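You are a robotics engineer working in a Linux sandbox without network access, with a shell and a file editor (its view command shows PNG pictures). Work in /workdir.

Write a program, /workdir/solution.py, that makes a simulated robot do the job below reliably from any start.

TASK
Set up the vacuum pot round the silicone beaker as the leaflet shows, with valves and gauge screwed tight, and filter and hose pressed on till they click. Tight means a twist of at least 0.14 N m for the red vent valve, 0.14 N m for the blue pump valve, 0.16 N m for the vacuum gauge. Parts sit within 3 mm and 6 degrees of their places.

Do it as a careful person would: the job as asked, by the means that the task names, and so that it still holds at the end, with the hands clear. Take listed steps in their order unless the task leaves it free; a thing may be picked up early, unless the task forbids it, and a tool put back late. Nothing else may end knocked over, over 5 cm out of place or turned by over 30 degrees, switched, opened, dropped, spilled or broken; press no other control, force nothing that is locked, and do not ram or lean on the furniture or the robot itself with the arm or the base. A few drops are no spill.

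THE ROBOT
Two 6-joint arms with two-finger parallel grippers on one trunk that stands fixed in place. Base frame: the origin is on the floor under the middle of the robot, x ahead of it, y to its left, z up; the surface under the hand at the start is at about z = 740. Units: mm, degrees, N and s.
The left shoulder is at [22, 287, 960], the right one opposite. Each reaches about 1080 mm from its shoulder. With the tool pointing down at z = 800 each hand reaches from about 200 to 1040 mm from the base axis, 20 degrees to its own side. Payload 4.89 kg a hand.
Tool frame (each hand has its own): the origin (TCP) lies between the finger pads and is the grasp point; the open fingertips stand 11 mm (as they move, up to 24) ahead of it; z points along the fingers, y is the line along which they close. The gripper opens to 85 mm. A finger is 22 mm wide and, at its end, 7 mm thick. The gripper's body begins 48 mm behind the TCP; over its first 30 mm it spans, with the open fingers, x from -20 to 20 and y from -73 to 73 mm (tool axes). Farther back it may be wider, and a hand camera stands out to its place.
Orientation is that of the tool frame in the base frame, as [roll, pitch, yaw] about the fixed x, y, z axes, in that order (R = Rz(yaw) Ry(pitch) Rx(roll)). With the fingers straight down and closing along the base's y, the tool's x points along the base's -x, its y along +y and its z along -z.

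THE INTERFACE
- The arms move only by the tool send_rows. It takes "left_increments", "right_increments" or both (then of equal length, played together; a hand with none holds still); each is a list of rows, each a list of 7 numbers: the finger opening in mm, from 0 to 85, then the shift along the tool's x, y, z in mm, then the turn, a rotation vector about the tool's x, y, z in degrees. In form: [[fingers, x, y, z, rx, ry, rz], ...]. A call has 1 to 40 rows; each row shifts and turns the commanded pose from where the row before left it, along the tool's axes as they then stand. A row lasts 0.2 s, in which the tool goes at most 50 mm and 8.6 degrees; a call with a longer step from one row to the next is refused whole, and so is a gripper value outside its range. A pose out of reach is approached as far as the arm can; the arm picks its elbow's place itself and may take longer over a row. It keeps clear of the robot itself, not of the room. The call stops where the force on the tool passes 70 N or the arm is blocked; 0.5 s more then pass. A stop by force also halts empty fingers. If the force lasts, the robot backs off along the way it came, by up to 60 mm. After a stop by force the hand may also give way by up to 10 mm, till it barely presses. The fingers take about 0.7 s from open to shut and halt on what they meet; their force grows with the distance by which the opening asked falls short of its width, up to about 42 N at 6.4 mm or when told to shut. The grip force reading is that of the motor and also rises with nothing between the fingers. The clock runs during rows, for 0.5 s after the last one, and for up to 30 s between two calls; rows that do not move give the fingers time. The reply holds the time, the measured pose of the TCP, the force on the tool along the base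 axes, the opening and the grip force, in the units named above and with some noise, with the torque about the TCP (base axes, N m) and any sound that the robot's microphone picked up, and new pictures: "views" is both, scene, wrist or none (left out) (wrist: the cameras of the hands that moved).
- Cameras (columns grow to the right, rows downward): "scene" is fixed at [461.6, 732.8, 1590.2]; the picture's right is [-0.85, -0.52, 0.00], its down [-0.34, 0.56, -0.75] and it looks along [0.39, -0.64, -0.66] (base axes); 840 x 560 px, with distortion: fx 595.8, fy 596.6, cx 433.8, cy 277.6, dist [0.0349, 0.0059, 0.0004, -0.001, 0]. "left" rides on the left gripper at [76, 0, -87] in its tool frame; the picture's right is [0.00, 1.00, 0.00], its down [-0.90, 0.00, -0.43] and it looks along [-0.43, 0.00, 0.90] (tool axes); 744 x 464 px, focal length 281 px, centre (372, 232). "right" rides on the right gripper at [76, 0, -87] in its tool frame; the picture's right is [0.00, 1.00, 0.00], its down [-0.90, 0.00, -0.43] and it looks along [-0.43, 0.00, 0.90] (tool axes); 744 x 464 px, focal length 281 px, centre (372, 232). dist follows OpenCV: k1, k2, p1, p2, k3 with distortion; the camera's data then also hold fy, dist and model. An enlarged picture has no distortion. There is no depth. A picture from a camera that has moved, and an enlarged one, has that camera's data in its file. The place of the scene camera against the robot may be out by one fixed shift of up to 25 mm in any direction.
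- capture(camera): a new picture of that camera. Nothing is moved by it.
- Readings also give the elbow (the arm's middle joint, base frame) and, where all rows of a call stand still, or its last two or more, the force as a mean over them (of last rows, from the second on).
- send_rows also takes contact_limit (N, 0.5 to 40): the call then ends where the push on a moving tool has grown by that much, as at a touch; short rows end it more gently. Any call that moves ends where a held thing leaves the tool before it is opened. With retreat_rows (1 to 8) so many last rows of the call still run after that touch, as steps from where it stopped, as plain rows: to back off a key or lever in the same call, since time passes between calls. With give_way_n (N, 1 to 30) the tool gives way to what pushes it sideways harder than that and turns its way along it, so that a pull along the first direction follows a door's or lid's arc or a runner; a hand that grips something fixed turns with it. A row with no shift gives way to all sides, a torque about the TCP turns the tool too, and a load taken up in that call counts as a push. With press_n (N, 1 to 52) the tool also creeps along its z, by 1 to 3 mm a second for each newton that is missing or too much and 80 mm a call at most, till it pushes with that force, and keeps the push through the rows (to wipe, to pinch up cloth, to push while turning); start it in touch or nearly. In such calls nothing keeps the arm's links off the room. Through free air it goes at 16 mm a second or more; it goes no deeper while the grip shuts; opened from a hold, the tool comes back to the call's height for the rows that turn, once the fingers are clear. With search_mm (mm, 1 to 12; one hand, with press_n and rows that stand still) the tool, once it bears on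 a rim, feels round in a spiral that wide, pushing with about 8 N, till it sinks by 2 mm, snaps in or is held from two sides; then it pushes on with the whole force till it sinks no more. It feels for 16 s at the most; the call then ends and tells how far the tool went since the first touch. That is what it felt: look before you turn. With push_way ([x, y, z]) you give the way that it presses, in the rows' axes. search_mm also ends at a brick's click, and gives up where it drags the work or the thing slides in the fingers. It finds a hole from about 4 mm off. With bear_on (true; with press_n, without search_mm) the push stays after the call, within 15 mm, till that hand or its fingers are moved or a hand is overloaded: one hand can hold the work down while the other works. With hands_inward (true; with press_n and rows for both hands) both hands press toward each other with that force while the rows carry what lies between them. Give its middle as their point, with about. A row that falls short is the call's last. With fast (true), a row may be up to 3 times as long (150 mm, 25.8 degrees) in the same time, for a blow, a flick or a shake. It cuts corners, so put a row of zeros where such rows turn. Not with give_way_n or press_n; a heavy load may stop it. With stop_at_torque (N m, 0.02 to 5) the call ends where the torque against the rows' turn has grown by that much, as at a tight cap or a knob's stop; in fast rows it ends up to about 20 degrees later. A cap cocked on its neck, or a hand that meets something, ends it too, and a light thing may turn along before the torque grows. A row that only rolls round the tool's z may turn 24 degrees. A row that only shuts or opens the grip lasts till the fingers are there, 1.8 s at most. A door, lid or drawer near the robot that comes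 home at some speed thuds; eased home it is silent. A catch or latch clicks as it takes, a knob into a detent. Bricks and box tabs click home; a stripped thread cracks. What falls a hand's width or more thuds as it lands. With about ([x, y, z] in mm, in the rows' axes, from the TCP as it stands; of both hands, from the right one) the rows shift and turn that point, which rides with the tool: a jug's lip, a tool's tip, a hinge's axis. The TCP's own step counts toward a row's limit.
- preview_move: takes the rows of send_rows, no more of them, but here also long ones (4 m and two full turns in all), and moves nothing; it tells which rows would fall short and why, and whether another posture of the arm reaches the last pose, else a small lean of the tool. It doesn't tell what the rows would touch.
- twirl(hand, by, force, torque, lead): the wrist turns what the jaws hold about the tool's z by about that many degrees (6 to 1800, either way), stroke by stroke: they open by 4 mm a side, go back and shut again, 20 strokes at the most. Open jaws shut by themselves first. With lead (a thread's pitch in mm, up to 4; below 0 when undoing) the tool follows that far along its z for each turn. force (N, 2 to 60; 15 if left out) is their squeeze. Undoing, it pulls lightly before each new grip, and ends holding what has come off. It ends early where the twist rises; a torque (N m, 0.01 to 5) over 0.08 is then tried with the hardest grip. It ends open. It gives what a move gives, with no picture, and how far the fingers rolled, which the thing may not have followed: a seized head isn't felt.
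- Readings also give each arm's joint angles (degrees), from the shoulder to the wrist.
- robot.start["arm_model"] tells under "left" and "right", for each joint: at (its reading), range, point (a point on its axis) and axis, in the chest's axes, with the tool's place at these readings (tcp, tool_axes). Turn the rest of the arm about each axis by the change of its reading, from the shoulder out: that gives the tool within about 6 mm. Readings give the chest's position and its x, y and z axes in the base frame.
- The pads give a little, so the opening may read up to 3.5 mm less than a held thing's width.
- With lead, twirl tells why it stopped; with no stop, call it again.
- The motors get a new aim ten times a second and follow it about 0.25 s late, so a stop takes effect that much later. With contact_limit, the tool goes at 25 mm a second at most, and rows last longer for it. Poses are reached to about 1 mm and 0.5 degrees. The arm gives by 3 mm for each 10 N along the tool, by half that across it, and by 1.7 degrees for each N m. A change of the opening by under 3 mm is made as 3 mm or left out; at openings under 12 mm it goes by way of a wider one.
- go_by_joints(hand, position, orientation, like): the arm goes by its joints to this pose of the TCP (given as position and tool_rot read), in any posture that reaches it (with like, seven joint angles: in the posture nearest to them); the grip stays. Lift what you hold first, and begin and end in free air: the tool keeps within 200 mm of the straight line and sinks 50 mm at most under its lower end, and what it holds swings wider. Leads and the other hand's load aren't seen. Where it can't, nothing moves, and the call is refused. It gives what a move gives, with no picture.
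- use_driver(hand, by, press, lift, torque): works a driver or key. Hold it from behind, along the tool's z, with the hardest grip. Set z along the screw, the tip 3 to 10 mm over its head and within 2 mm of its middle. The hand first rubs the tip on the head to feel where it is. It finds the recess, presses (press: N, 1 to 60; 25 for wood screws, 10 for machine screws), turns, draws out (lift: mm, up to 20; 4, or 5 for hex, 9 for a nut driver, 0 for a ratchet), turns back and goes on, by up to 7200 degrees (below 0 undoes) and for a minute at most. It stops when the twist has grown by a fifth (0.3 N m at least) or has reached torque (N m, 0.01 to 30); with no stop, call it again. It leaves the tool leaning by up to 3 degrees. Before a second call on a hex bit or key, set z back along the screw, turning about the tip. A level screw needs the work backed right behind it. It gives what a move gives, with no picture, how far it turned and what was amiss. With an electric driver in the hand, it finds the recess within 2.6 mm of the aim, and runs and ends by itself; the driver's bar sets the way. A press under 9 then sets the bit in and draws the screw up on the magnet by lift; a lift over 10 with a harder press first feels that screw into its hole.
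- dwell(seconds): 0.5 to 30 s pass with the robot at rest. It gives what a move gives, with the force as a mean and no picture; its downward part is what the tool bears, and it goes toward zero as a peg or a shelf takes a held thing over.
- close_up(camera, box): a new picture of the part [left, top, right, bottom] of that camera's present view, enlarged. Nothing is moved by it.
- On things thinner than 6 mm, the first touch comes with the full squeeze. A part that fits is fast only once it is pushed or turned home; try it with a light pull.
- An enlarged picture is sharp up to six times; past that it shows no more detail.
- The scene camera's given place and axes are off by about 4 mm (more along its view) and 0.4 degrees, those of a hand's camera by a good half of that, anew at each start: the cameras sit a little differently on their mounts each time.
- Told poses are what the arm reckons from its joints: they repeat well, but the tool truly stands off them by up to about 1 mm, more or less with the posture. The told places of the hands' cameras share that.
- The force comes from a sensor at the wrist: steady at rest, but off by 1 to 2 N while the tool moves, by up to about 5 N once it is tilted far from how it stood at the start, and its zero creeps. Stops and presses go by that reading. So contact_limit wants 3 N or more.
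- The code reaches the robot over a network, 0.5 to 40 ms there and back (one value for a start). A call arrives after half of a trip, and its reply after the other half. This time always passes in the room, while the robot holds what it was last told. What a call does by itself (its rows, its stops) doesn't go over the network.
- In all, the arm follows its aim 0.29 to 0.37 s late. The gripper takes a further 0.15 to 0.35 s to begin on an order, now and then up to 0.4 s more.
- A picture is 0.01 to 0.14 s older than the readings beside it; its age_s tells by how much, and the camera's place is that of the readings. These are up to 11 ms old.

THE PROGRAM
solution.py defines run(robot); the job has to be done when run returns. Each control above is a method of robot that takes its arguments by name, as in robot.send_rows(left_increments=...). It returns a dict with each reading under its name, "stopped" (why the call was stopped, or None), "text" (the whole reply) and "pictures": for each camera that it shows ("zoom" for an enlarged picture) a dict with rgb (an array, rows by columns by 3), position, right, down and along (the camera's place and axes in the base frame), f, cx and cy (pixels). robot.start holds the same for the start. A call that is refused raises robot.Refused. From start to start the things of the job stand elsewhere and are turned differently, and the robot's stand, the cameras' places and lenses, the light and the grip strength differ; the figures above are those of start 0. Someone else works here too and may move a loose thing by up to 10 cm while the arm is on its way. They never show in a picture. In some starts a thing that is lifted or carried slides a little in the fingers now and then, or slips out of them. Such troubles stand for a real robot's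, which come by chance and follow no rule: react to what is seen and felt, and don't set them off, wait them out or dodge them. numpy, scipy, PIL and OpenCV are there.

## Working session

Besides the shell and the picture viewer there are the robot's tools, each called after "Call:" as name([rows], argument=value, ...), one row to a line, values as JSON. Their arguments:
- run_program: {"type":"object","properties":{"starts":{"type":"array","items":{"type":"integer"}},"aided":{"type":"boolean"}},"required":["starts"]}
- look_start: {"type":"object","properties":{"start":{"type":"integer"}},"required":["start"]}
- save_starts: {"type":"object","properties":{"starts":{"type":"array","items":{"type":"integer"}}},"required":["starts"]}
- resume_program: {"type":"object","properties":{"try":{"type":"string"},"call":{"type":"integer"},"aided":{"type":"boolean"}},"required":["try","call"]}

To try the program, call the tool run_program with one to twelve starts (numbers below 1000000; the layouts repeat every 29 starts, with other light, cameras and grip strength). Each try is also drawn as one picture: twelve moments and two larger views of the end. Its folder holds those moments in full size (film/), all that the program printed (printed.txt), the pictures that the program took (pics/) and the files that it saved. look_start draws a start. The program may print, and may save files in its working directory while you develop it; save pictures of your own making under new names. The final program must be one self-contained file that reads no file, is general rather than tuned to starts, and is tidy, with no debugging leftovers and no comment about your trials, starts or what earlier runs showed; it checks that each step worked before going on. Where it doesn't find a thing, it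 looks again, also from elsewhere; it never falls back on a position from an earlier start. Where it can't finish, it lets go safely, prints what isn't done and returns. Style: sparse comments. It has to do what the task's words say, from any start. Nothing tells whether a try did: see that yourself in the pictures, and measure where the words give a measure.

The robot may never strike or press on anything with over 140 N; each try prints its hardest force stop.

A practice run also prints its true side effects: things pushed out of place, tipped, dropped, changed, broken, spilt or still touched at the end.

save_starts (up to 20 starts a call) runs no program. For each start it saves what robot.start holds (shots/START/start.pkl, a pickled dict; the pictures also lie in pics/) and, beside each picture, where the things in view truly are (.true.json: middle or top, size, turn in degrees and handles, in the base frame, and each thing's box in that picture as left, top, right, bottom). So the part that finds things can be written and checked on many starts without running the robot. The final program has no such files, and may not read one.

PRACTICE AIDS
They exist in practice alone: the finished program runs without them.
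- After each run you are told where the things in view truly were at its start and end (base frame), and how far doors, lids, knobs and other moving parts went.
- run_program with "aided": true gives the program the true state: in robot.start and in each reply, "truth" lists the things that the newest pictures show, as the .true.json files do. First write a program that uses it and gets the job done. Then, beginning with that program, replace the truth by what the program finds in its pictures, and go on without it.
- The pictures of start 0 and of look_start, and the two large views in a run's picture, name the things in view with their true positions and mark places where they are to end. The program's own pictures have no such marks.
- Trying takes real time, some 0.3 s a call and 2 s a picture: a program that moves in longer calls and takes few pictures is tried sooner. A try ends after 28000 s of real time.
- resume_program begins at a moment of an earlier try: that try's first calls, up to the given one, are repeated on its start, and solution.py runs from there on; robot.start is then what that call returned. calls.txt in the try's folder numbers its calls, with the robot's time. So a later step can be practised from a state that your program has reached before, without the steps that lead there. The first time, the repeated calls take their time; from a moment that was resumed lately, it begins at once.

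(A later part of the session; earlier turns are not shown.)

```bash
cd /workdir; cat src/c_arm.py src/f_scene.py
```

```text
# ---------------------------------------------------------------- arms

UPPER_ARM, FOREARM, WRIST_OFFSET, WRIST_LINK, HAND_LENGTH = 425.0, 392.0, 134.0, 100.0, 242.1
JOINT_LOW = np.array([-160, -80, 12, -55, 22, -171])
JOINT_HIGH = np.array([160, 105, 150, 255, 141, 171])


@dataclass
class Room:
    """What an arm has to keep clear of: the table top and spheres (x, y, z, radius)."""
    table: float
    spheres: np.ndarray


class Arm:
    def __init__(self, robot, name):
        self.robot, self.name = robot, name
        self.side = 1 if name == "left" else -1
        self.base = np.add(robot.start["chest position"], robot.start["arm_model"][name]["point"][0])
        self.reply = robot.start
        self.aim = self.home = self.pose
        self.opening = min(85.0, self.width)
        self.load = NO_SPHERES
        self.sounds = ""
        self.parking = pose(leaning(90 * self.side, 25), np.array([600, 520 * self.side, 1200]))

    def reading(self, what):
        return np.asarray(self.reply[f"{self.name}_{what}"], float)

    @property
    def pose(self):
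        return pose(Rotation.from_euler("xyz", self.reading("tool_rot"), degrees=True).as_matrix(),
                    self.reading("position"))

    @property
    def parked(self):
        return length((self.aim - self.parking)[:3] * [100, 100, 100, 1]) < 20

    @property
    def clicked(self):
        return max(self.sounds.rfind("snap"), self.sounds.rfind("click")) > self.sounds.rfind("pop")

    @property
    def width(self):
        return float(self.reading("gripper_width"))

    def solve(self, T):
        """Joint angles, the points elbow to flange, and whether each pose is within reach."""
        x, z = T[:, :3, 0], T[:, :3, 2]
        wrist = T[:, :3, 3] - HAND_LENGTH * z - self.base
        radius = np.maximum(np.hypot(wrist[:, 0], wrist[:, 1]), WRIST_OFFSET)
        pan = azimuth(wrist) + self.side * np.degrees(np.arcsin(WRIST_OFFSET / radius))
        out, across = heading(pan), heading(pan + 90)
        link = unit(np.cross(z, across) + 1e-9)
        bend = wrist - WRIST_LINK * link
        far, high = (bend * out).sum(1), bend[:, 2]
        cosine = (far ** 2 + high ** 2 - UPPER_ARM ** 2 - FOREARM ** 2) / (2 * UPPER_ARM * FOREARM)
        q3 = np.arccos(np.clip(cosine, -1, 1))
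        q2 = np.arctan2(far, high) - np.arctan2(FOREARM * np.sin(q3), UPPER_ARM + FOREARM * np.cos(q3))
        droop = (np.arctan2((link * out).sum(1), link[:, 2]) + np.pi / 2) % (2 * np.pi) - np.pi / 2
        q5 = np.arccos(-self.side * (z * across).sum(1))
        q6 = self.side * np.arctan2((np.cross(link, x) * z).sum(1), -(link * x).sum(1))
        q = np.c_[-self.side * pan, np.degrees(np.c_[q2, q3, q2 + q3 + np.pi / 2 - droop, q5, q6])]
        elbow = UPPER_ARM * (np.sin(q2)[:, None] * out + np.cos(q2)[:, None] * Z)
        chain = np.stack([elbow, bend + self.side * WRIST_OFFSET * across, bend, wrist, wrist + 55 * z], 1)
        reachable = (radius > 300) & (q > JOINT_LOW).all(1) & (q < JOINT_HIGH).all(1)
        camera = T[:, :3, :3] @ [85, 0, -108] + T[:, :3, 3] - self.base
        reachable &= segment_distance(camera[:, None], chain[:, 0], chain[:, 1])[:, 0] > 85
        return q, chain + self.base, reachable

    def clearance(self, T, room, opening=None, load=NO_SPHERES, tips_to_table=0.0):
        """Least distance of arm, hand and load from the room at each pose; -inf out of reach."""
        _, chain, reachable = self.solve(T)
        result = np.full(len(T), -np.inf)
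        if not reachable.any():
            return result
        T, chain = T[reachable], chain[reachable]
        centres, radii = room.spheres[:, :3], room.spheres[:, 3]
        opening = self.width if opening is None else opening
        points = corners(hand_boxes(opening))
        heights = np.concatenate([points, points * [1, -1, 1]], 1) @ T[:, 2, :3].T + T[:, 2, 3] - room.table
        heights[:2] += tips_to_table * (heights[:2] > -3)
        gap = np.minimum(heights.min((0, 1)), chain[:, 1:, 2].min(1) - 65 - room.table)
        if len(load):
            gap = np.minimum(gap, (T[:, 2, :3] @ load[:, :3].T - load[:, 3]).min(1) + T[:, 2, 3] - room.table)
        for i, (tool, links) in enumerate(zip(T, chain)):
            if gap[i] < 0 or not len(radii):
                continue
            near = cdist(tool[None, :3, 3], centres)[0] - radii < 230
            tall = centres[:, 2] + radii > links[:, 2].min() - 110
            if near.any():
                local = (centres[near] - tool[:3, 3]) @ tool[:3, :3]
                apart = np.vstack([hand_distance(local, opening), cdist(load[:, :3], local) - load[:, 3:]])
                gap[i] = min(gap[i], (apart.min(0) - radii[near]).min())
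            if tall.any():
                gap[i] = min(gap[i], (segment_distance(centres[tall], links[:-1], links[1:]) - radii[tall] - 62).min())
        result[reachable] = gap
        return result

    def strain(self, T):
        """Grows as joints near their limits; inf out of reach."""
        q, _, reachable = self.solve(T)
        margin = np.minimum(q - JOINT_LOW, JOINT_HIGH - q)
        return np.where(reachable, ((1 - margin / 20).clip(0) ** 2).sum(1), np.inf)

    def follows(self, path):
        q, _, reachable = self.solve(path)
        return reachable[1:].all() and abs(np.diff(q, axis=0)).max(initial=0) < 40

    def send(self, rows, **options):
        rows = [[float(v) for v in row] for row in rows]
        self.reply = self.robot.send_rows(**{f"{self.name}_increments": rows}, **options)
        self.sounds += "".join(line for line in self.reply["text"].splitlines() if "heard" in line)
        return not self.reply["stopped"] and "out of reach" not in self.reply["text"]

    def play(self, path, **options):
        """Runs through the poses; tells whether it got to the last one."""
        for first in range(0, len(path), 40):
            poses, rows = [self.aim], []
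            for T in path[first:first + 40]:
                step = np.linalg.inv(poses[-1]) @ T
                shift, swing = step[:3, 3].round(1), turn_vector(step[:3, :3]).round(2)  # as the robot takes them
                poses.append(poses[-1] @ pose(turn(swing), shift))
                rows.append([self.opening, *shift, *swing])
            if not self.send(rows, **options):
                passed = np.concatenate([poses[:1]] + [between(A, B, 0.2, 0.2) for A, B in zip(poses, poses[1:])])
                misses = np.linalg.norm((passed - self.pose)[:, :3] * [40, 40, 40, 1], axis=(1, 2))
                on_line = misses.min() < 4 and "now the measured one" not in self.reply["text"]
                self.aim = passed[misses.argmin()] if on_line else self.pose
                return False
            self.aim = poses[-1]
        return True

    def line(self, goal, step=20.0, **options):
        return self.play(between(self.aim, goal, step, 8.0), **options)

    def rest(self, rows=2):
        self.send([[self.opening, 0, 0, 0, 0, 0, 0]] * rows)

    def settle(self):
        """Comes to rest in free air, and goes on from where the tool is measured to be."""
        self.rest()
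        self.aim = self.pose

    def grip(self, opening):
        self.opening = opening
        self.rest(1)
        return self.width

    def spheres(self, T):
        chain = np.vstack([self.solve(T[None])[1][0], T[:3, 3]])
        points = np.vstack([np.linspace(a, b, 5) for a, b in zip(chain, chain[1:])])
        return np.c_[points, np.full(len(points), 80)]

    def detours(self, start, goal, table, loaded):
        """Stops on the way from start to goal, the most direct first; a load is kept low."""
        def raised(T, height, inward=0):
            return shifted(T, max(0, table + height - T[2, 3]) * Z + inward * unit((self.base - T[:3, 3]) * [1, 1, 0]))

        way = (goal - start)[:3, 3] * [1, 1, 0]
        if length(way) < 60:
            yield []
        for height, short in product((60, 85, 115), (0, 110, 150, 200, 250)) if loaded else ():
            near = shifted(goal, -min(1, short / max(1, length(way))) * way)
            yield [raised(start, height), shifted(near, (table + height - near[2, 3]) * Z), raised(near, height)]
        for height, inward in product((190, 215, 240, 300, 140), (0, 50, 120)):
            yield [raised(start, height, inward), raised(goal, height, inward)]
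        rng = np.random.default_rng(0)
        for _ in range(200):
            height = rng.uniform(170, 300)
            middle = self.base + rng.uniform(450, 720) * heading(-self.side * rng.uniform(0, 35))
            middle[2] = table + height + 30
            yaw = rng.uniform(-180, 180)
            R = turn(yaw * Z) @ start[:3, :3] if loaded else leaning(yaw, 0)
            up, over = (shifted(raised(T, height, rng.uniform(0, 120)), rng.uniform(-70, 70) * Y) for T in (start, goal))
            yield [up, pose(R, middle), over]

    def route(self, start, goal, detours, room, opening, load, long_turns=True):
        """A clear path by the first of the detours that has one, or None."""
        ends = self.clearance(np.array([start, goal]), room, opening, load)
        if ends[1] == -np.inf:
            return None
        spare = (ends - 1.5).clip(-100)

        def leg(A, B, margin):
            for laps in (0, 1, -1) if long_turns else (0,):
                fine = between(A, B, 15, 5, laps)
                path = fine if len(load) else between(A, B, 45, 8.2, laps)
                if self.follows(np.concatenate([A[None], path])):
                    away = [np.linalg.norm(fine[:, :3, 3] - end[:3, 3], axis=1) for end in (start, goal)]
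                    need = np.minimum(margin, np.minimum(spare[0] + 0.15 * away[0], spare[1] + 0.15 * away[1]))
                    clear = ((self.clearance(fine[::step], room, opening, load) >= need[::step]).all() for step in (-7, 1))
                    return path if all(clear) else None
            return None

        for margin, stops in product((20, 8), detours):
            stops = [T for T, before in zip(stops, [start] + stops) if not np.allclose(T, before) and not np.allclose(T, goal)]
            if stops and not self.solve(np.array(stops))[2].all():
                continue
            legs = []
            for A, B in zip([start] + stops, stops + [goal]):
                legs.append(leg(A, B, margin))
                if legs[-1] is None:
                    break
            else:
                return np.concatenate(legs)
        return None


# ---------------------------------------------------------------- what is known of the table

class Scene:
    def __init__(self):
        self.table = None
        self.poses, self.scores = {}, {}
        self.built, self.first_places, self.last_places = [], {}, {}
        self.stack_lost, self.tangled, self.doubt = False, False, None
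        self.busy, self.blue, self.large = np.zeros((3, *GRID.shape[:2]), bool)
        self.tall, self.low, self.hose = NO_SPHERES, None, None

    def things(self, without=(), least=0.0):
        return [(SHAPES[name], T) for name, T in self.poses.items() if name not in without and self.scores[name] >= least]

    def spheres(self, without=()):
        found = [self.tall] + [spheres_of(name, T) for name, T in self.poses.items() if name not in without]
        if "coupler" in self.built and "coupler" not in without:
            found.append(placed(HOSE_END, self.poses["coupler"]))
        return np.vstack(found)

    def loose(self):
        return [name for name in self.poses if name not in (*self.built, "pot")]

    def sure_of(self, name):
        return self.scores.get(name, 0) >= SURE

    def seat(self, name):
        support, place = SEATS[name]
        return apply(self.poses[support], place)

    def levels(self, name):
        """The heights at which the part may rest: the table's and, once it has been moved, the lid's and its seat's."""
        yield self.table
        if name in self.last_places and name in SEATS and SEATS[name][0] in ("pot", *self.built):
            if "lid" in self.built:
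                yield self.poses["lid"][2, 3] + SHAPES["lid"][0].b[2]
            yield self.seat(name)[2]

    def note(self, name, fit):
        """Takes a part's new pose; what is built on it goes along."""
        for rider in self.built:
            if SEATS[rider][0] == name:
                self.note(rider, Fit(fit.pose @ np.linalg.inv(self.poses[name]) @ self.poses[rider], self.scores[rider]))
        self.poses[name], self.scores[name] = fit.pose, fit.score

    def forget(self, name):
        self.last_places[name] = self.poses.pop(name)[:2, 3]
        del self.scores[name]

    def search(self, camera, view, name, level, others):
        """The best fit among the places in the view where the part may rest, each looked at closely."""
        allowed, filled = np.ones(GRID.shape[:2], bool), []
        if level == self.table:
            for solids, T in others:
                filled.append(([replace(solid, bore=solid.bore * (solid.bore > 75 > solid.b[2]), opaque=True) for solid in solids], T))
                if min(radius_of(name), max(solid.rb for solid in solids)) > 80:
                    allowed &= distances_from(T[:3, 3]) > 100
        elif level in self.levels(name):
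            allowed &= distances_from(self.poses["pot"][:3, 3]) < radius_of("pot")
        if level == self.table and radius_of(name) < 50:
            seen, wood = top_view(view, level, [])
            allowed &= (mean_within(wood, 50) > 0.3 * mean_within(seen, 50)) & (self.large == 0)
        found = best([])
        for guesses in guesses_of(view, name, level, allowed):
            centre = np.mean([middle_of(name, T) for T in guesses], 0)
            if radius_of(name) > 80 or view.sees(np.array([[*centre[:2], level + 9]]), filled, hand=False)[0]:
                around = np.vstack([points_round(name, T, 8) for T in guesses])
                close = camera.look(around)
                fit = best_guess(close, name, guesses, others)
                if name in PUSH_FITS and level > self.table and length(fit.pose[:3, 3] - self.seat(name)) < 12:
                    fit.score *= 1 - 0.8 * brass_share(close, self.seat(name) + 8 * Z)  # the nipple would be hidden
                if level == self.table or radius_of(name) > 80 or self.has_room(name, fit.pose):
                    found = best([found, fit])
                if found.score >= CLEAR:
                    break
        return found

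    def has_room(self, name, T):
        spheres = self.spheres([name])
        return (np.linalg.norm(spheres[:, :3] - middle_of(name, T), axis=1) - spheres[:, 3]).min() > 1.5

    def find(self, camera, view, names):
        """Searches the view for those of the parts that haven't shown clearly yet."""
        for name in names:
            if self.scores.get(name, 0) < CLEAR:
                fit = best([])
                for level in self.levels(name):
                    if fit.score < CLEAR:
                        fit = best([fit, self.search(camera, view, name, level, self.things([name], 0.4))])
                if fit.score > max(LIKELY, self.scores.get(name, 0)):
                    self.note(name, fit)

    def resting_places(self, views, name, place, reach):
        """Fits for a part that has fallen near the place and may lean on something, the best first."""
        others, (_, *upper) = self.things([name]), self.levels(name)
        heights = np.arange(self.table + 8 if radius_of(name) > 80 else min(upper), max(upper) + 9, 8) if upper else []
        spots = np.vstack([points_of((distances_from(place) < reach) & (self.large == 0), self.table),
                           *(points_of(distances_from(self.poses["pot"][:3, 3]) < 110, height) for height in heights)])
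        guesses = tumbled_guesses(views, name, spots[::1 + len(spots) // 32000], others)
        standing = KDTree(np.vstack([spheres_of(each, self.poses[each])[:, :3] for each in ("pot", *self.built)]))
        possible = (T for T in guesses if (standing.query(spheres_of(name, T)[:, :3])[0] < 5).mean() < 0.03)
        return self.fit_fallen(views, name, islice(possible, 16))

    def fit_fallen(self, views, name, guesses):
        fits = [fit for T in guesses for fit in fit_tumbled(views, name, T, self.things([name]))]
        above = [fit for fit in fits if fit.pose[2, 3] - foot_height(name, fit.pose[:3, :3]) > self.table - 6]
        return sorted(above, key=lambda fit: -fit.score)

    def note_clutter(self, views, reach=np.inf):
        """Maps what lies on the table besides the parts, each place from the nearest view."""
        nearest = np.full(GRID.shape[:2], reach)
        for view in views:
            seen, wood = top_view(view, self.table, self.things())
            distance = np.where(seen, distances_from(view.eye), np.inf)
            self.busy = np.where(distance < nearest, ~wood, self.busy)
            self.blue = np.where(distance < nearest, paint_map(view, "blue", self.table) > 0.5, self.blue)
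            nearest = np.minimum(distance, nearest)
        for name, T in self.poses.items():
            self.busy &= distances_from(middle_of(name, T)) > radius_of(name)
        self.large, low = large_and_small(self.busy)
        self.tall = walls_round(self.large, self.table, self.poses["pot"][0, 3])
        wide = cv2.morphologyEx(np.uint8(low), cv2.MORPH_OPEN, disc(10)) > 0
        self.low = np.vstack([points_of(low, self.table + 8), points_of(wide, self.table + 19)])
        self.hose = points_of(low & self.blue, self.table + 8)

    def note_hose_by_coupler(self, view):
        """Maps more finely where the hose passes the coupler."""
        T = self.poses["coupler"]
        self.tangled = barb_is_bare(view, T)
        points = GRID[distances_from(middle_of("coupler", T)) < 30] + (self.table + 8) * Z
        wider = [replace(solid, a=solid.a - 2 * Z, ra=solid.ra + 2, rb=solid.rb + 2) for solid in COUPLER_BODY]
        hose = painted("deep blue", view.colours(view.project(points)[None])[0], view.tint) > 0.5
        beyond = np.linalg.norm((self.low - middle_of("coupler", T))[:, :2], axis=1) > 30
        self.low = np.vstack([self.low[beyond], points[hose & view.sees(points, [(wider, T)])]])

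    def hose_root(self):
        """About where the hose leaves the pump."""
        points = np.vstack([self.hose, self.poses["pot"][:3, 3] + 250 * X])
        return points[points[:, 0] > points[:, 0].max() - 20].mean(0)

    def winding(self, T):
        """How far the barb of a coupler at T is turned from the way to the pump; the hose tells the sense of a half turn."""
        direct, offsets = azimuth(self.hose_root() - T[:3, 3]), self.hose - T[:3, 3]
        angle, near = wrap(azimuth(T[:3, 0]) - direct), offsets[np.linalg.norm(offsets, axis=1) < 130]
        if abs(angle) > 140 and angle * (near @ heading(direct + 90)).sum() < 0:
            return angle - np.copysign(360, angle)
        return angle

    def measure_table(self, views):
        """Sets the table's height by how the large parts show from several places."""
        fits = [fit_resting(views, name, self.poses[name], self.things([name]), rise=4)
                for name in ("pot", "gasket", "lid", "beaker") if name in self.poses]
        self.raise_table(np.median([fit.pose[2, 3] for fit in fits]) - self.table)

    def raise_table(self, rise):
        self.table += rise
        for name, T in self.poses.items():
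            if not self.built or name not in ("pot", *self.built):
                self.poses[name] = shifted(T, rise * Z)
```

```bash
cd /workdir; sed -n 303,316p src/h_job.py; cat dev/t_push.py; cat dev/trace.py; export OMP_NUM_THREADS=1; python dev/t_push.py coupler 054 2>&1 | tail -40; python dev/t_push.py filter 054 2>&1 | tail -40
```

```text
                             others=scene.things([base, *riders]) + in_view, pivot=scene.poses[base][:3, 3])
        if fit.score < 0.3:
            return False
        scene.note(base, fit)
        if base == "lid":
            T = scene.poses[support]
            near = [solid for solid in SHAPES[support] if length((solid.a - place)[:2]) < 1 and solid.rb < 30]
            fit = fit_solids(views, near, T, [0.7, 0.7, 0.5, 0, 0, 0], others=scene.things([support]) + in_view)
            if fit.score > LIKELY:
                scene.note(support, fit)
        return True

    def check_support(self, name, views):
        if not self.see_support(name, views):
import glob,re,sys
for f in sorted(sum((glob.glob('/workdir/runs/%s_*/trace.txt'%r) for r in sys.argv[2:]),[])):
    L=open(f).read().split('\n'); R={int(l.split()[0]):l for l in open(f.replace('trace','rows')) if l[0].isdigit()}
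    cur=None; lean=''
    for k,l in enumerate(L):
        m=re.search(r'PLAN (filter|coupler).*place lean (\d+)',l)
        if m: cur,lean=m.groups()
        if 'pushed' in l and cur==sys.argv[1]:
            n=int(l[1:].split()[0]); o=[]; f0=None
            lo=[int(x[1:].split()[0]) for x in L[:k] if ' lower ' in x][-1]
            for c in range(lo-1,n+1):
                if c in R:
                    v=[list(map(float,x.replace(',',' ').split())) for x in re.findall(r'\[([^\]]*)\]',R[c])]
                    if f0 is None: f0=v[3]; p0=v[1]; continue
                    if R[c].split()[2]!='1': o.append('%.1f/%.0f(%.0f)'%(v[1][2]-p0[2],v[3][2]-f0[2],((v[3][0]-f0[0])**2+(v[3][1]-f0[1])**2)**.5))
            sn=[re.search(r'F \[([^\]]*)\]',x).group(1).split()[2] for x in L[k:k+8] if 'snap' in x]
            print(f.split('/')[-2][:3],f.split('/')[-2][9:],'lean',lean,l.split()[3],' '.join(o),'snap',sn,'g',R[lo].split()[-1],'OFF' if any('come off' in x for x in L[k:k+8]) else '')


# ---- development trace
import time as _time, traceback as _tb, pickle as _pk
np.set_printoptions(precision=1, suppress=True, linewidth=220)
_NAMES={'pot':'vacuum pot','beaker':'silicone beaker','gasket':'rubber gasket','lid':'acrylic lid','red valve':'red vent valve','blue valve':'blue pump valve','gauge':'vacuum gauge','filter':'air filter','coupler':'blue hose coupler'}
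class _R:
    def __init__(s,r): s.r=r; s.start=r.start; s.Refused=r.Refused; s.n=0; s.t=0; s.truth={}; s.f=open('trace.txt','w'); s.g=open('rows.txt','w')
    def log(s,*a): print('[%d %.0f]'%(s.n,s.t),*a,file=s.f,flush=True)
    def __getattr__(s,k):
        def call(**kw):
            r=getattr(s.r,k)(**kw); s.n+=1; s.t=r.get('clock',s.t)
            for t in r.get('truth',None) or []: s.truth[t['name']]=t
            x=[(l[:17]+' touch' if 'as much as was asked' in l else l[:110]) for l in r['text'].split('\n') if k=='send_rows' and not l.startswith(('left_','right_','clock','chest')) and 'joints allow' not in l]
            x=[l for l in x if not l.endswith('touch') or 'contact_limit' not in kw or kw['contact_limit']>5]
            if k=='send_rows':
                a='left' if 'left_increments' in kw else 'right'; R=np.array(kw[a+'_increments'])
                print(s.n,a[0],len(R),'g%.0f'%R[-1,0],R[:,1:].sum(0),'|',np.array(r[a+'_position']),np.array(r[a+'_tool_rot']),'F',np.array(r[a+'_wrist_force']),'T',r[a+'_wrist_torque'],'w',r[a+'_gripper_width'],r[a+'_grasp_force'],file=s.g,flush=True)
            if x:
                a='left' if 'left_increments' in kw else 'right'; s.log('    >',a,x,'F',np.array(r[a+'_wrist_force']),'w',r[a+'_gripper_width'])
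            return r
        return call
def _d(name,T):
    t=_rob.truth.get(_NAMES[name]); m=middle_of(name,T)
    return '%s %s yaw %.0f tilt %.1f'%(name,np.r_[m[:2],T[2,3]],azimuth(T[:3,0 if stands(T) else 2]),angle_between(T[:3,2],Z))+(' TRUE %s %s y%s t%s'%(t['centre'][:2],t['foot_top_z'][0],t['yaw'],t['tilt']) if t else '')
def _wrap(cls,name,after=None,before=None):
    f=getattr(cls,name)
    def g(self,*a,**k):
        b=before(self,*a,**k) if before else None
        try: r=f(self,*a,**k)
        except Trouble as e: _rob.log('  !!',name,e); raise
        if after: after(self,r,b,*a,**k)
        return r
    setattr(cls,name,g)
_last=[None]; _views=[]
_fs=fit_solids
def fit_solids(*a,**k):
    r=_fs(*a,**k); _last.append(r.score); return r
def _sc(n): return ' '.join('%.2f'%x for x in _last[n:])
def _n(self,*a,**k): return len(_last)
def _tool(t): return 'lean %.0f tw %.0f %s'%(angle_between(t[:3,2],-Z),azimuth(-t[:3,2]) if t[2,2]>-.999 else azimuth(-t[:3,0]),'hi' if t[2,0]>=-1e-6 else 'lo')
def _plan(self,p,b,name):
    T=self.scene.poses[name]; a=p.grasp.tool
    if p.second: _rob.log('HANDOVER at',p.goal[:3,3],'barb %.0f'%azimuth(p.goal[:3,0]),'taker',_tool(p.goal@p.second.grasp.tool),'%.1f'%p.second.grasp.cost,'seat barb %.0f'%azimuth(p.second.goal[:3,0]))
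    _rob.log('PLAN',name,'' if p.final else 'SHUNT %s'%p.goal[:3,3],p.arm.name,'%.1f'%p.cost,'w',p.grasp.hold.width,p.grasp.hold.opening,'pick',_tool(a),'place',_tool(p.goal@np.linalg.inv(T)@a),'yaw %.0f'%azimuth(p.goal[:3,0]))
_wrap(Planner,'bring',_plan,lambda s,name:_pk.dump(s.scene.__dict__,open('scene%d.pkl'%_rob.n,'wb')))
_wrap(Planner,'stroke',lambda s,r,b,name,*a:_rob.log('STROKE',name,r[0].name,len(r[1]),_tool(r[1][0])))
def _survey(s,r,b):
    _rob.log('table %.1f'%s.scene.table,[ (c.calibrated,apply(c.mount_error,CAMERA_PLACE)-CAMERA_PLACE) for c in s.cameras.values()])
    for n,T in s.scene.poses.items(): _rob.log('  %.2f'%s.scene.scores[n],_d(n,T))
    _pk.dump(s.scene.__dict__,open('scene.pkl','wb'))
_wrap(Job,'survey',_survey)
_wrap(Job,'locate',lambda s,r,b,arm,name:_rob.log('  locate',_sc(b[0]),'by',(r-b[1])[:3,3],_d(name,r)),lambda s,arm,name:(len(_last),s.scene.poses[name]))
_wrap(Job,'take',lambda s,r,b,name,plan:_rob.log('  took %.2f'%_last[-5],'shown',_hf[0],'w',s.held.arm.width,_d(name,s.held.origin),'F',s.held.arm.reading('wrist_force')))
_hf=[None]
_wrap(Held,'fit',lambda s,r,b,v,T:_hf.__setitem__(0,'%.2f %s %.1f'%(r.score,(r.pose-T)[:3,3]@s.arm.pose[:3,:3],angle_between(r.pose[:3,2],T[:3,2]))))
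_wrap(Job,'see_held',lambda s,r,b,v:_rob.log('  held',_hf[0],'' if s.held.in_hand is b else 'SLID',_d(s.held.name,s.held.pose)),lambda s,v:s.held.in_hand)
_wrap(Job,'see_support',lambda s,r,b,name,v:_rob.log('  support',r,_sc(b[0]),'by',s.scene.seat(name)-b[1],'seat',s.scene.seat(name),_d(SEATS[name][0],s.scene.poses[SEATS[name][0]])),lambda s,name,v:(len(_last),s.scene.seat(name)))
def _low(s,r,b,T,*a):
    h=s.held; _rob.log('  lower',h.pose[:3,3]-(s.scene.seat(h.name) if SEATS[h.name][0] in s.scene.poses else 0),'F',h.arm.reading('wrist_force')-b)
_wrap(Job,'lower',_low,lambda s,*a:s.held.arm.reading('wrist_force'))
_wrap(Job,'inspect',lambda s,r,b,name,v:_rob.log('  inspect',_sc(b),'off',s.scene.poses[name][:3,3]-s.scene.seat(name),_d(name,s.scene.poses[name])),_n)
_wrap(Job,'tighten',lambda s,r,b,arm,name,foot,angles,zero:_rob.log('  stroke',_rob.n-b<5,r,'calls',_rob.n-b,'twist %.2f zero %.2f'%(arm.reading('wrist_torque')[2],zero),'F',arm.reading('wrist_force'),'w',arm.width,_d('lid',s.scene.poses['lid']).split('TRUE')[-1]),lambda *a:_rob.n)
_wrap(Scene,'resting_places',lambda s,r,b,views,name,place,reach:_rob.log('  places',' '.join('%.2f%s'%(f.score,middle_of(name,f.pose).round()) for f in r[:4])),lambda s,views,name,place,reach:_pk.dump((s.__dict__,[v.call for v in views],name,place,reach,_rob.truth.get(_NAMES[name])),open('fall%d.pkl'%_rob.n,'wb')))
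_wrap(Job,'seek_tumbled',lambda s,r,b,name,place,reach:_rob.log('  tumbled',reach,'%.2f'%r.score,_d(name,r.pose)))
for _k in ('way_out','review','seek','seek_stack','put_down','press','find_stack','hand_over'): _wrap(Job,_k,lambda s,r,b,*a,_k=_k:_rob.log('  ok',_k,r))
_wrap(Job,'mount',lambda s,r,b,name:_rob.log('DONE',name,'cpu %.0f'%_time.process_time()))
_po=Job.push_on
def _push(s,arm):
    _po(s,arm); _rob.log('  pushed',arm.clicked,s.held.pose[:3,3]-s.scene.seat(s.held.name),'F',arm.reading('wrist_force'))
Job.push_on=_push
_wrap(Job,'put_on'); _wrap(Job,'screw')
_wrap(Arm,'settle',lambda s,r,b:(_rob.log('    drift',(s.pose-b)[:3,3],turn_vector(s.pose[:3,:3]@b[:3,:3].T)) if length((s.pose-b)[:3,3])>3 else 0),lambda s:s.aim)
_wrap(Job,'reach',lambda s,r,b,arm,tool:length((arm.pose-tool)[:3,3])>1.2 and _rob.log('  reached',(arm.pose-tool)[:3,3]))
_lk=Camera.look
def _look(self,points=None):
    v=_lk(self,points); v.call=_rob.n; _views.append(dict(call=_rob.n,arm=self.arm.name,tool=v.tool,opening=v.opening,err=self.mount_error,tint=self.tint)); _pk.dump(_views,open('views.pkl','wb')); return v
Camera.look=_look
_run=run
def run(robot):
    global _rob
    _rob=_R(robot); _pk.dump(robot.start,open('start.pkl','wb'))
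    try: _run(_rob)
    except Exception: _rob.log(_tb.format_exc()); raise
    _rob.log('END cpu %.0f'%_time.process_time())
_wrap(Held,'fit_aside',lambda s,r,b,v:(_rob.log('  aside %.2f'%r.score,'call',v.call,'by',(r.pose-s.pose)[:3,3]@s.arm.pose[:3,:3],'sw %.1f'%(turn_vector(r.pose[:3,:3]@s.pose[:3,:3].T)@s.arm.pose[:3,1]),'bare',barb_is_bare(v,r.pose),_d(s.name,r.pose)),_pk.dump((s.name,s.arm.pose,s.arm.width,s.hold.width,s.in_hand,_rob.truth.get(_NAMES[s.name])),open('aside%d.pkl'%v.call,'wb'))))
_wrap(Planner,'side_looks',lambda s,r,b,arm,*a:_rob.log('  looks',arm.name,[_tool(t) for t in r[:2]],'across %.0f'%azimuth(s.other(arm).pose[:3,1])))
_wrap(Planner,'tug',lambda s,r,b,arm:_rob.log('  TUG',None if r is None else (r-arm.aim)[:3,3],'F',arm.reading('wrist_force')))
_wrap(Scene,'note_hose_by_coupler',lambda s,r,b,v:s.tangled and _rob.log('  TANGLED'))
def _le(s,r,b):
    p,l=_rob.truth.get(_NAMES['pot']),_rob.truth.get(_NAMES['lid'])
    _rob.log('LID error',r,*((' TRUE',np.subtract(l['centre'],p['centre'])[:2],wrap(2*(l['yaw']-p['yaw']))/2) if p and l else ()))
_wrap(Job,'lid_error',_le); _wrap(Job,'centre_lid')
054 322 lean 51 True -8.3/1(2) -17.9/6(1) -19.3/21(0) snap [] g 28.6 
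054 324 lean 45 False -7.9/0(1) -17.4/5(1) -17.8/23(1) -16.6/0(0) snap [] g 30.4 OFF
054 324 lean 47 True -16.9/2(0) -17.2/9(1) -18.8/27(1) snap [] g 30.7 
054 332 lean 48 False -7.8/0(1) -17.8/9(2) -18.1/26(1) -17.0/1(1) snap ['29.1'] g 37.6 
054 333 lean 63 False -17.1/1(1) -17.2/6(1) -19.7/22(1) -19.3/1(2) snap ['28.7'] g 32.9 
054 334 lean 0 False -17.1/1(1) -17.2/4(2) -17.7/20(1) -17.2/0(1) snap ['26.'] g 38.9 
054 335 lean 44 False -17.1/2(0) -17.6/17(2) -16.5/1(0) snap ['25.9'] g 30.4 
054 336 lean 21 True -17.1/2(1) -17.2/6(1) -19.2/25(1) snap [] g 32.2 
054 338 lean 48 False -8.6/-0(1) -16.4/5(1) -17.4/19(1) -16.9/-2(3) snap ['31.1'] g 29.8 
054 339 lean 45 False -16.8/2(0) -16.9/5(0) -17.8/19(2) -17.0/0(1) snap ['28.8'] g 38.0 
054 341 lean 67 False -6.7/0(1) -17.2/3(3) -17.7/21(3) -16.2/-1(1) snap ['28.5'] g 44.0 
054 343 lean 60 False -6.4/2(1) -7.3/2(1) -22.0/3(2) snap [] g 32.5 OFF
054 322 lean 45 False -15.3/1(1) -15.8/17(2) -15.5/-1(1) snap ['29.1'] g 29.2 
054 324 lean 90 True -17.6/1(1) -17.9/10(3) -23.2/23(6) snap [] g 30.6 
054 332 lean 45 True -7.5/-0(2) -8.2/-1(1) -18.7/15(2) snap [] g 37.5 
054 333 lean 44 True -7.0/2(1) -17.3/4(1) -18.8/18(6) snap [] g 32.9 
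054 334 lean 45 True -8.0/1(1) -17.5/4(3) -18.1/16(4) -18.6/-2(3) snap [] g 38.9 
054 335 lean 60 True -16.8/2(1) -18.5/16(4) snap [] g 30.8 
054 336 lean 45 True -17.0/2(1) -17.1/5(1) -18.6/17(3) snap [] g 32.4 
054 337 lean 45 True -7.3/1(1) -17.2/6(3) -18.8/18(2) snap [] g 29.1 
054 338 lean 45 True -17.4/2(0) -17.6/5(1) -18.9/19(2) snap [] g 29.3 
054 339 lean 45 True -16.8/2(0) -16.8/4(3) -17.8/18(4) snap [] g 37.9 
054 341 lean 75 True -16.0/-0(1) -17.1/1(2) -19.0/16(2) snap [] g 44.3 
054 343 lean 45 True -8.0/-1(2) -17.0/5(1) -18.6/17(2) snap [] g 33.2 
```

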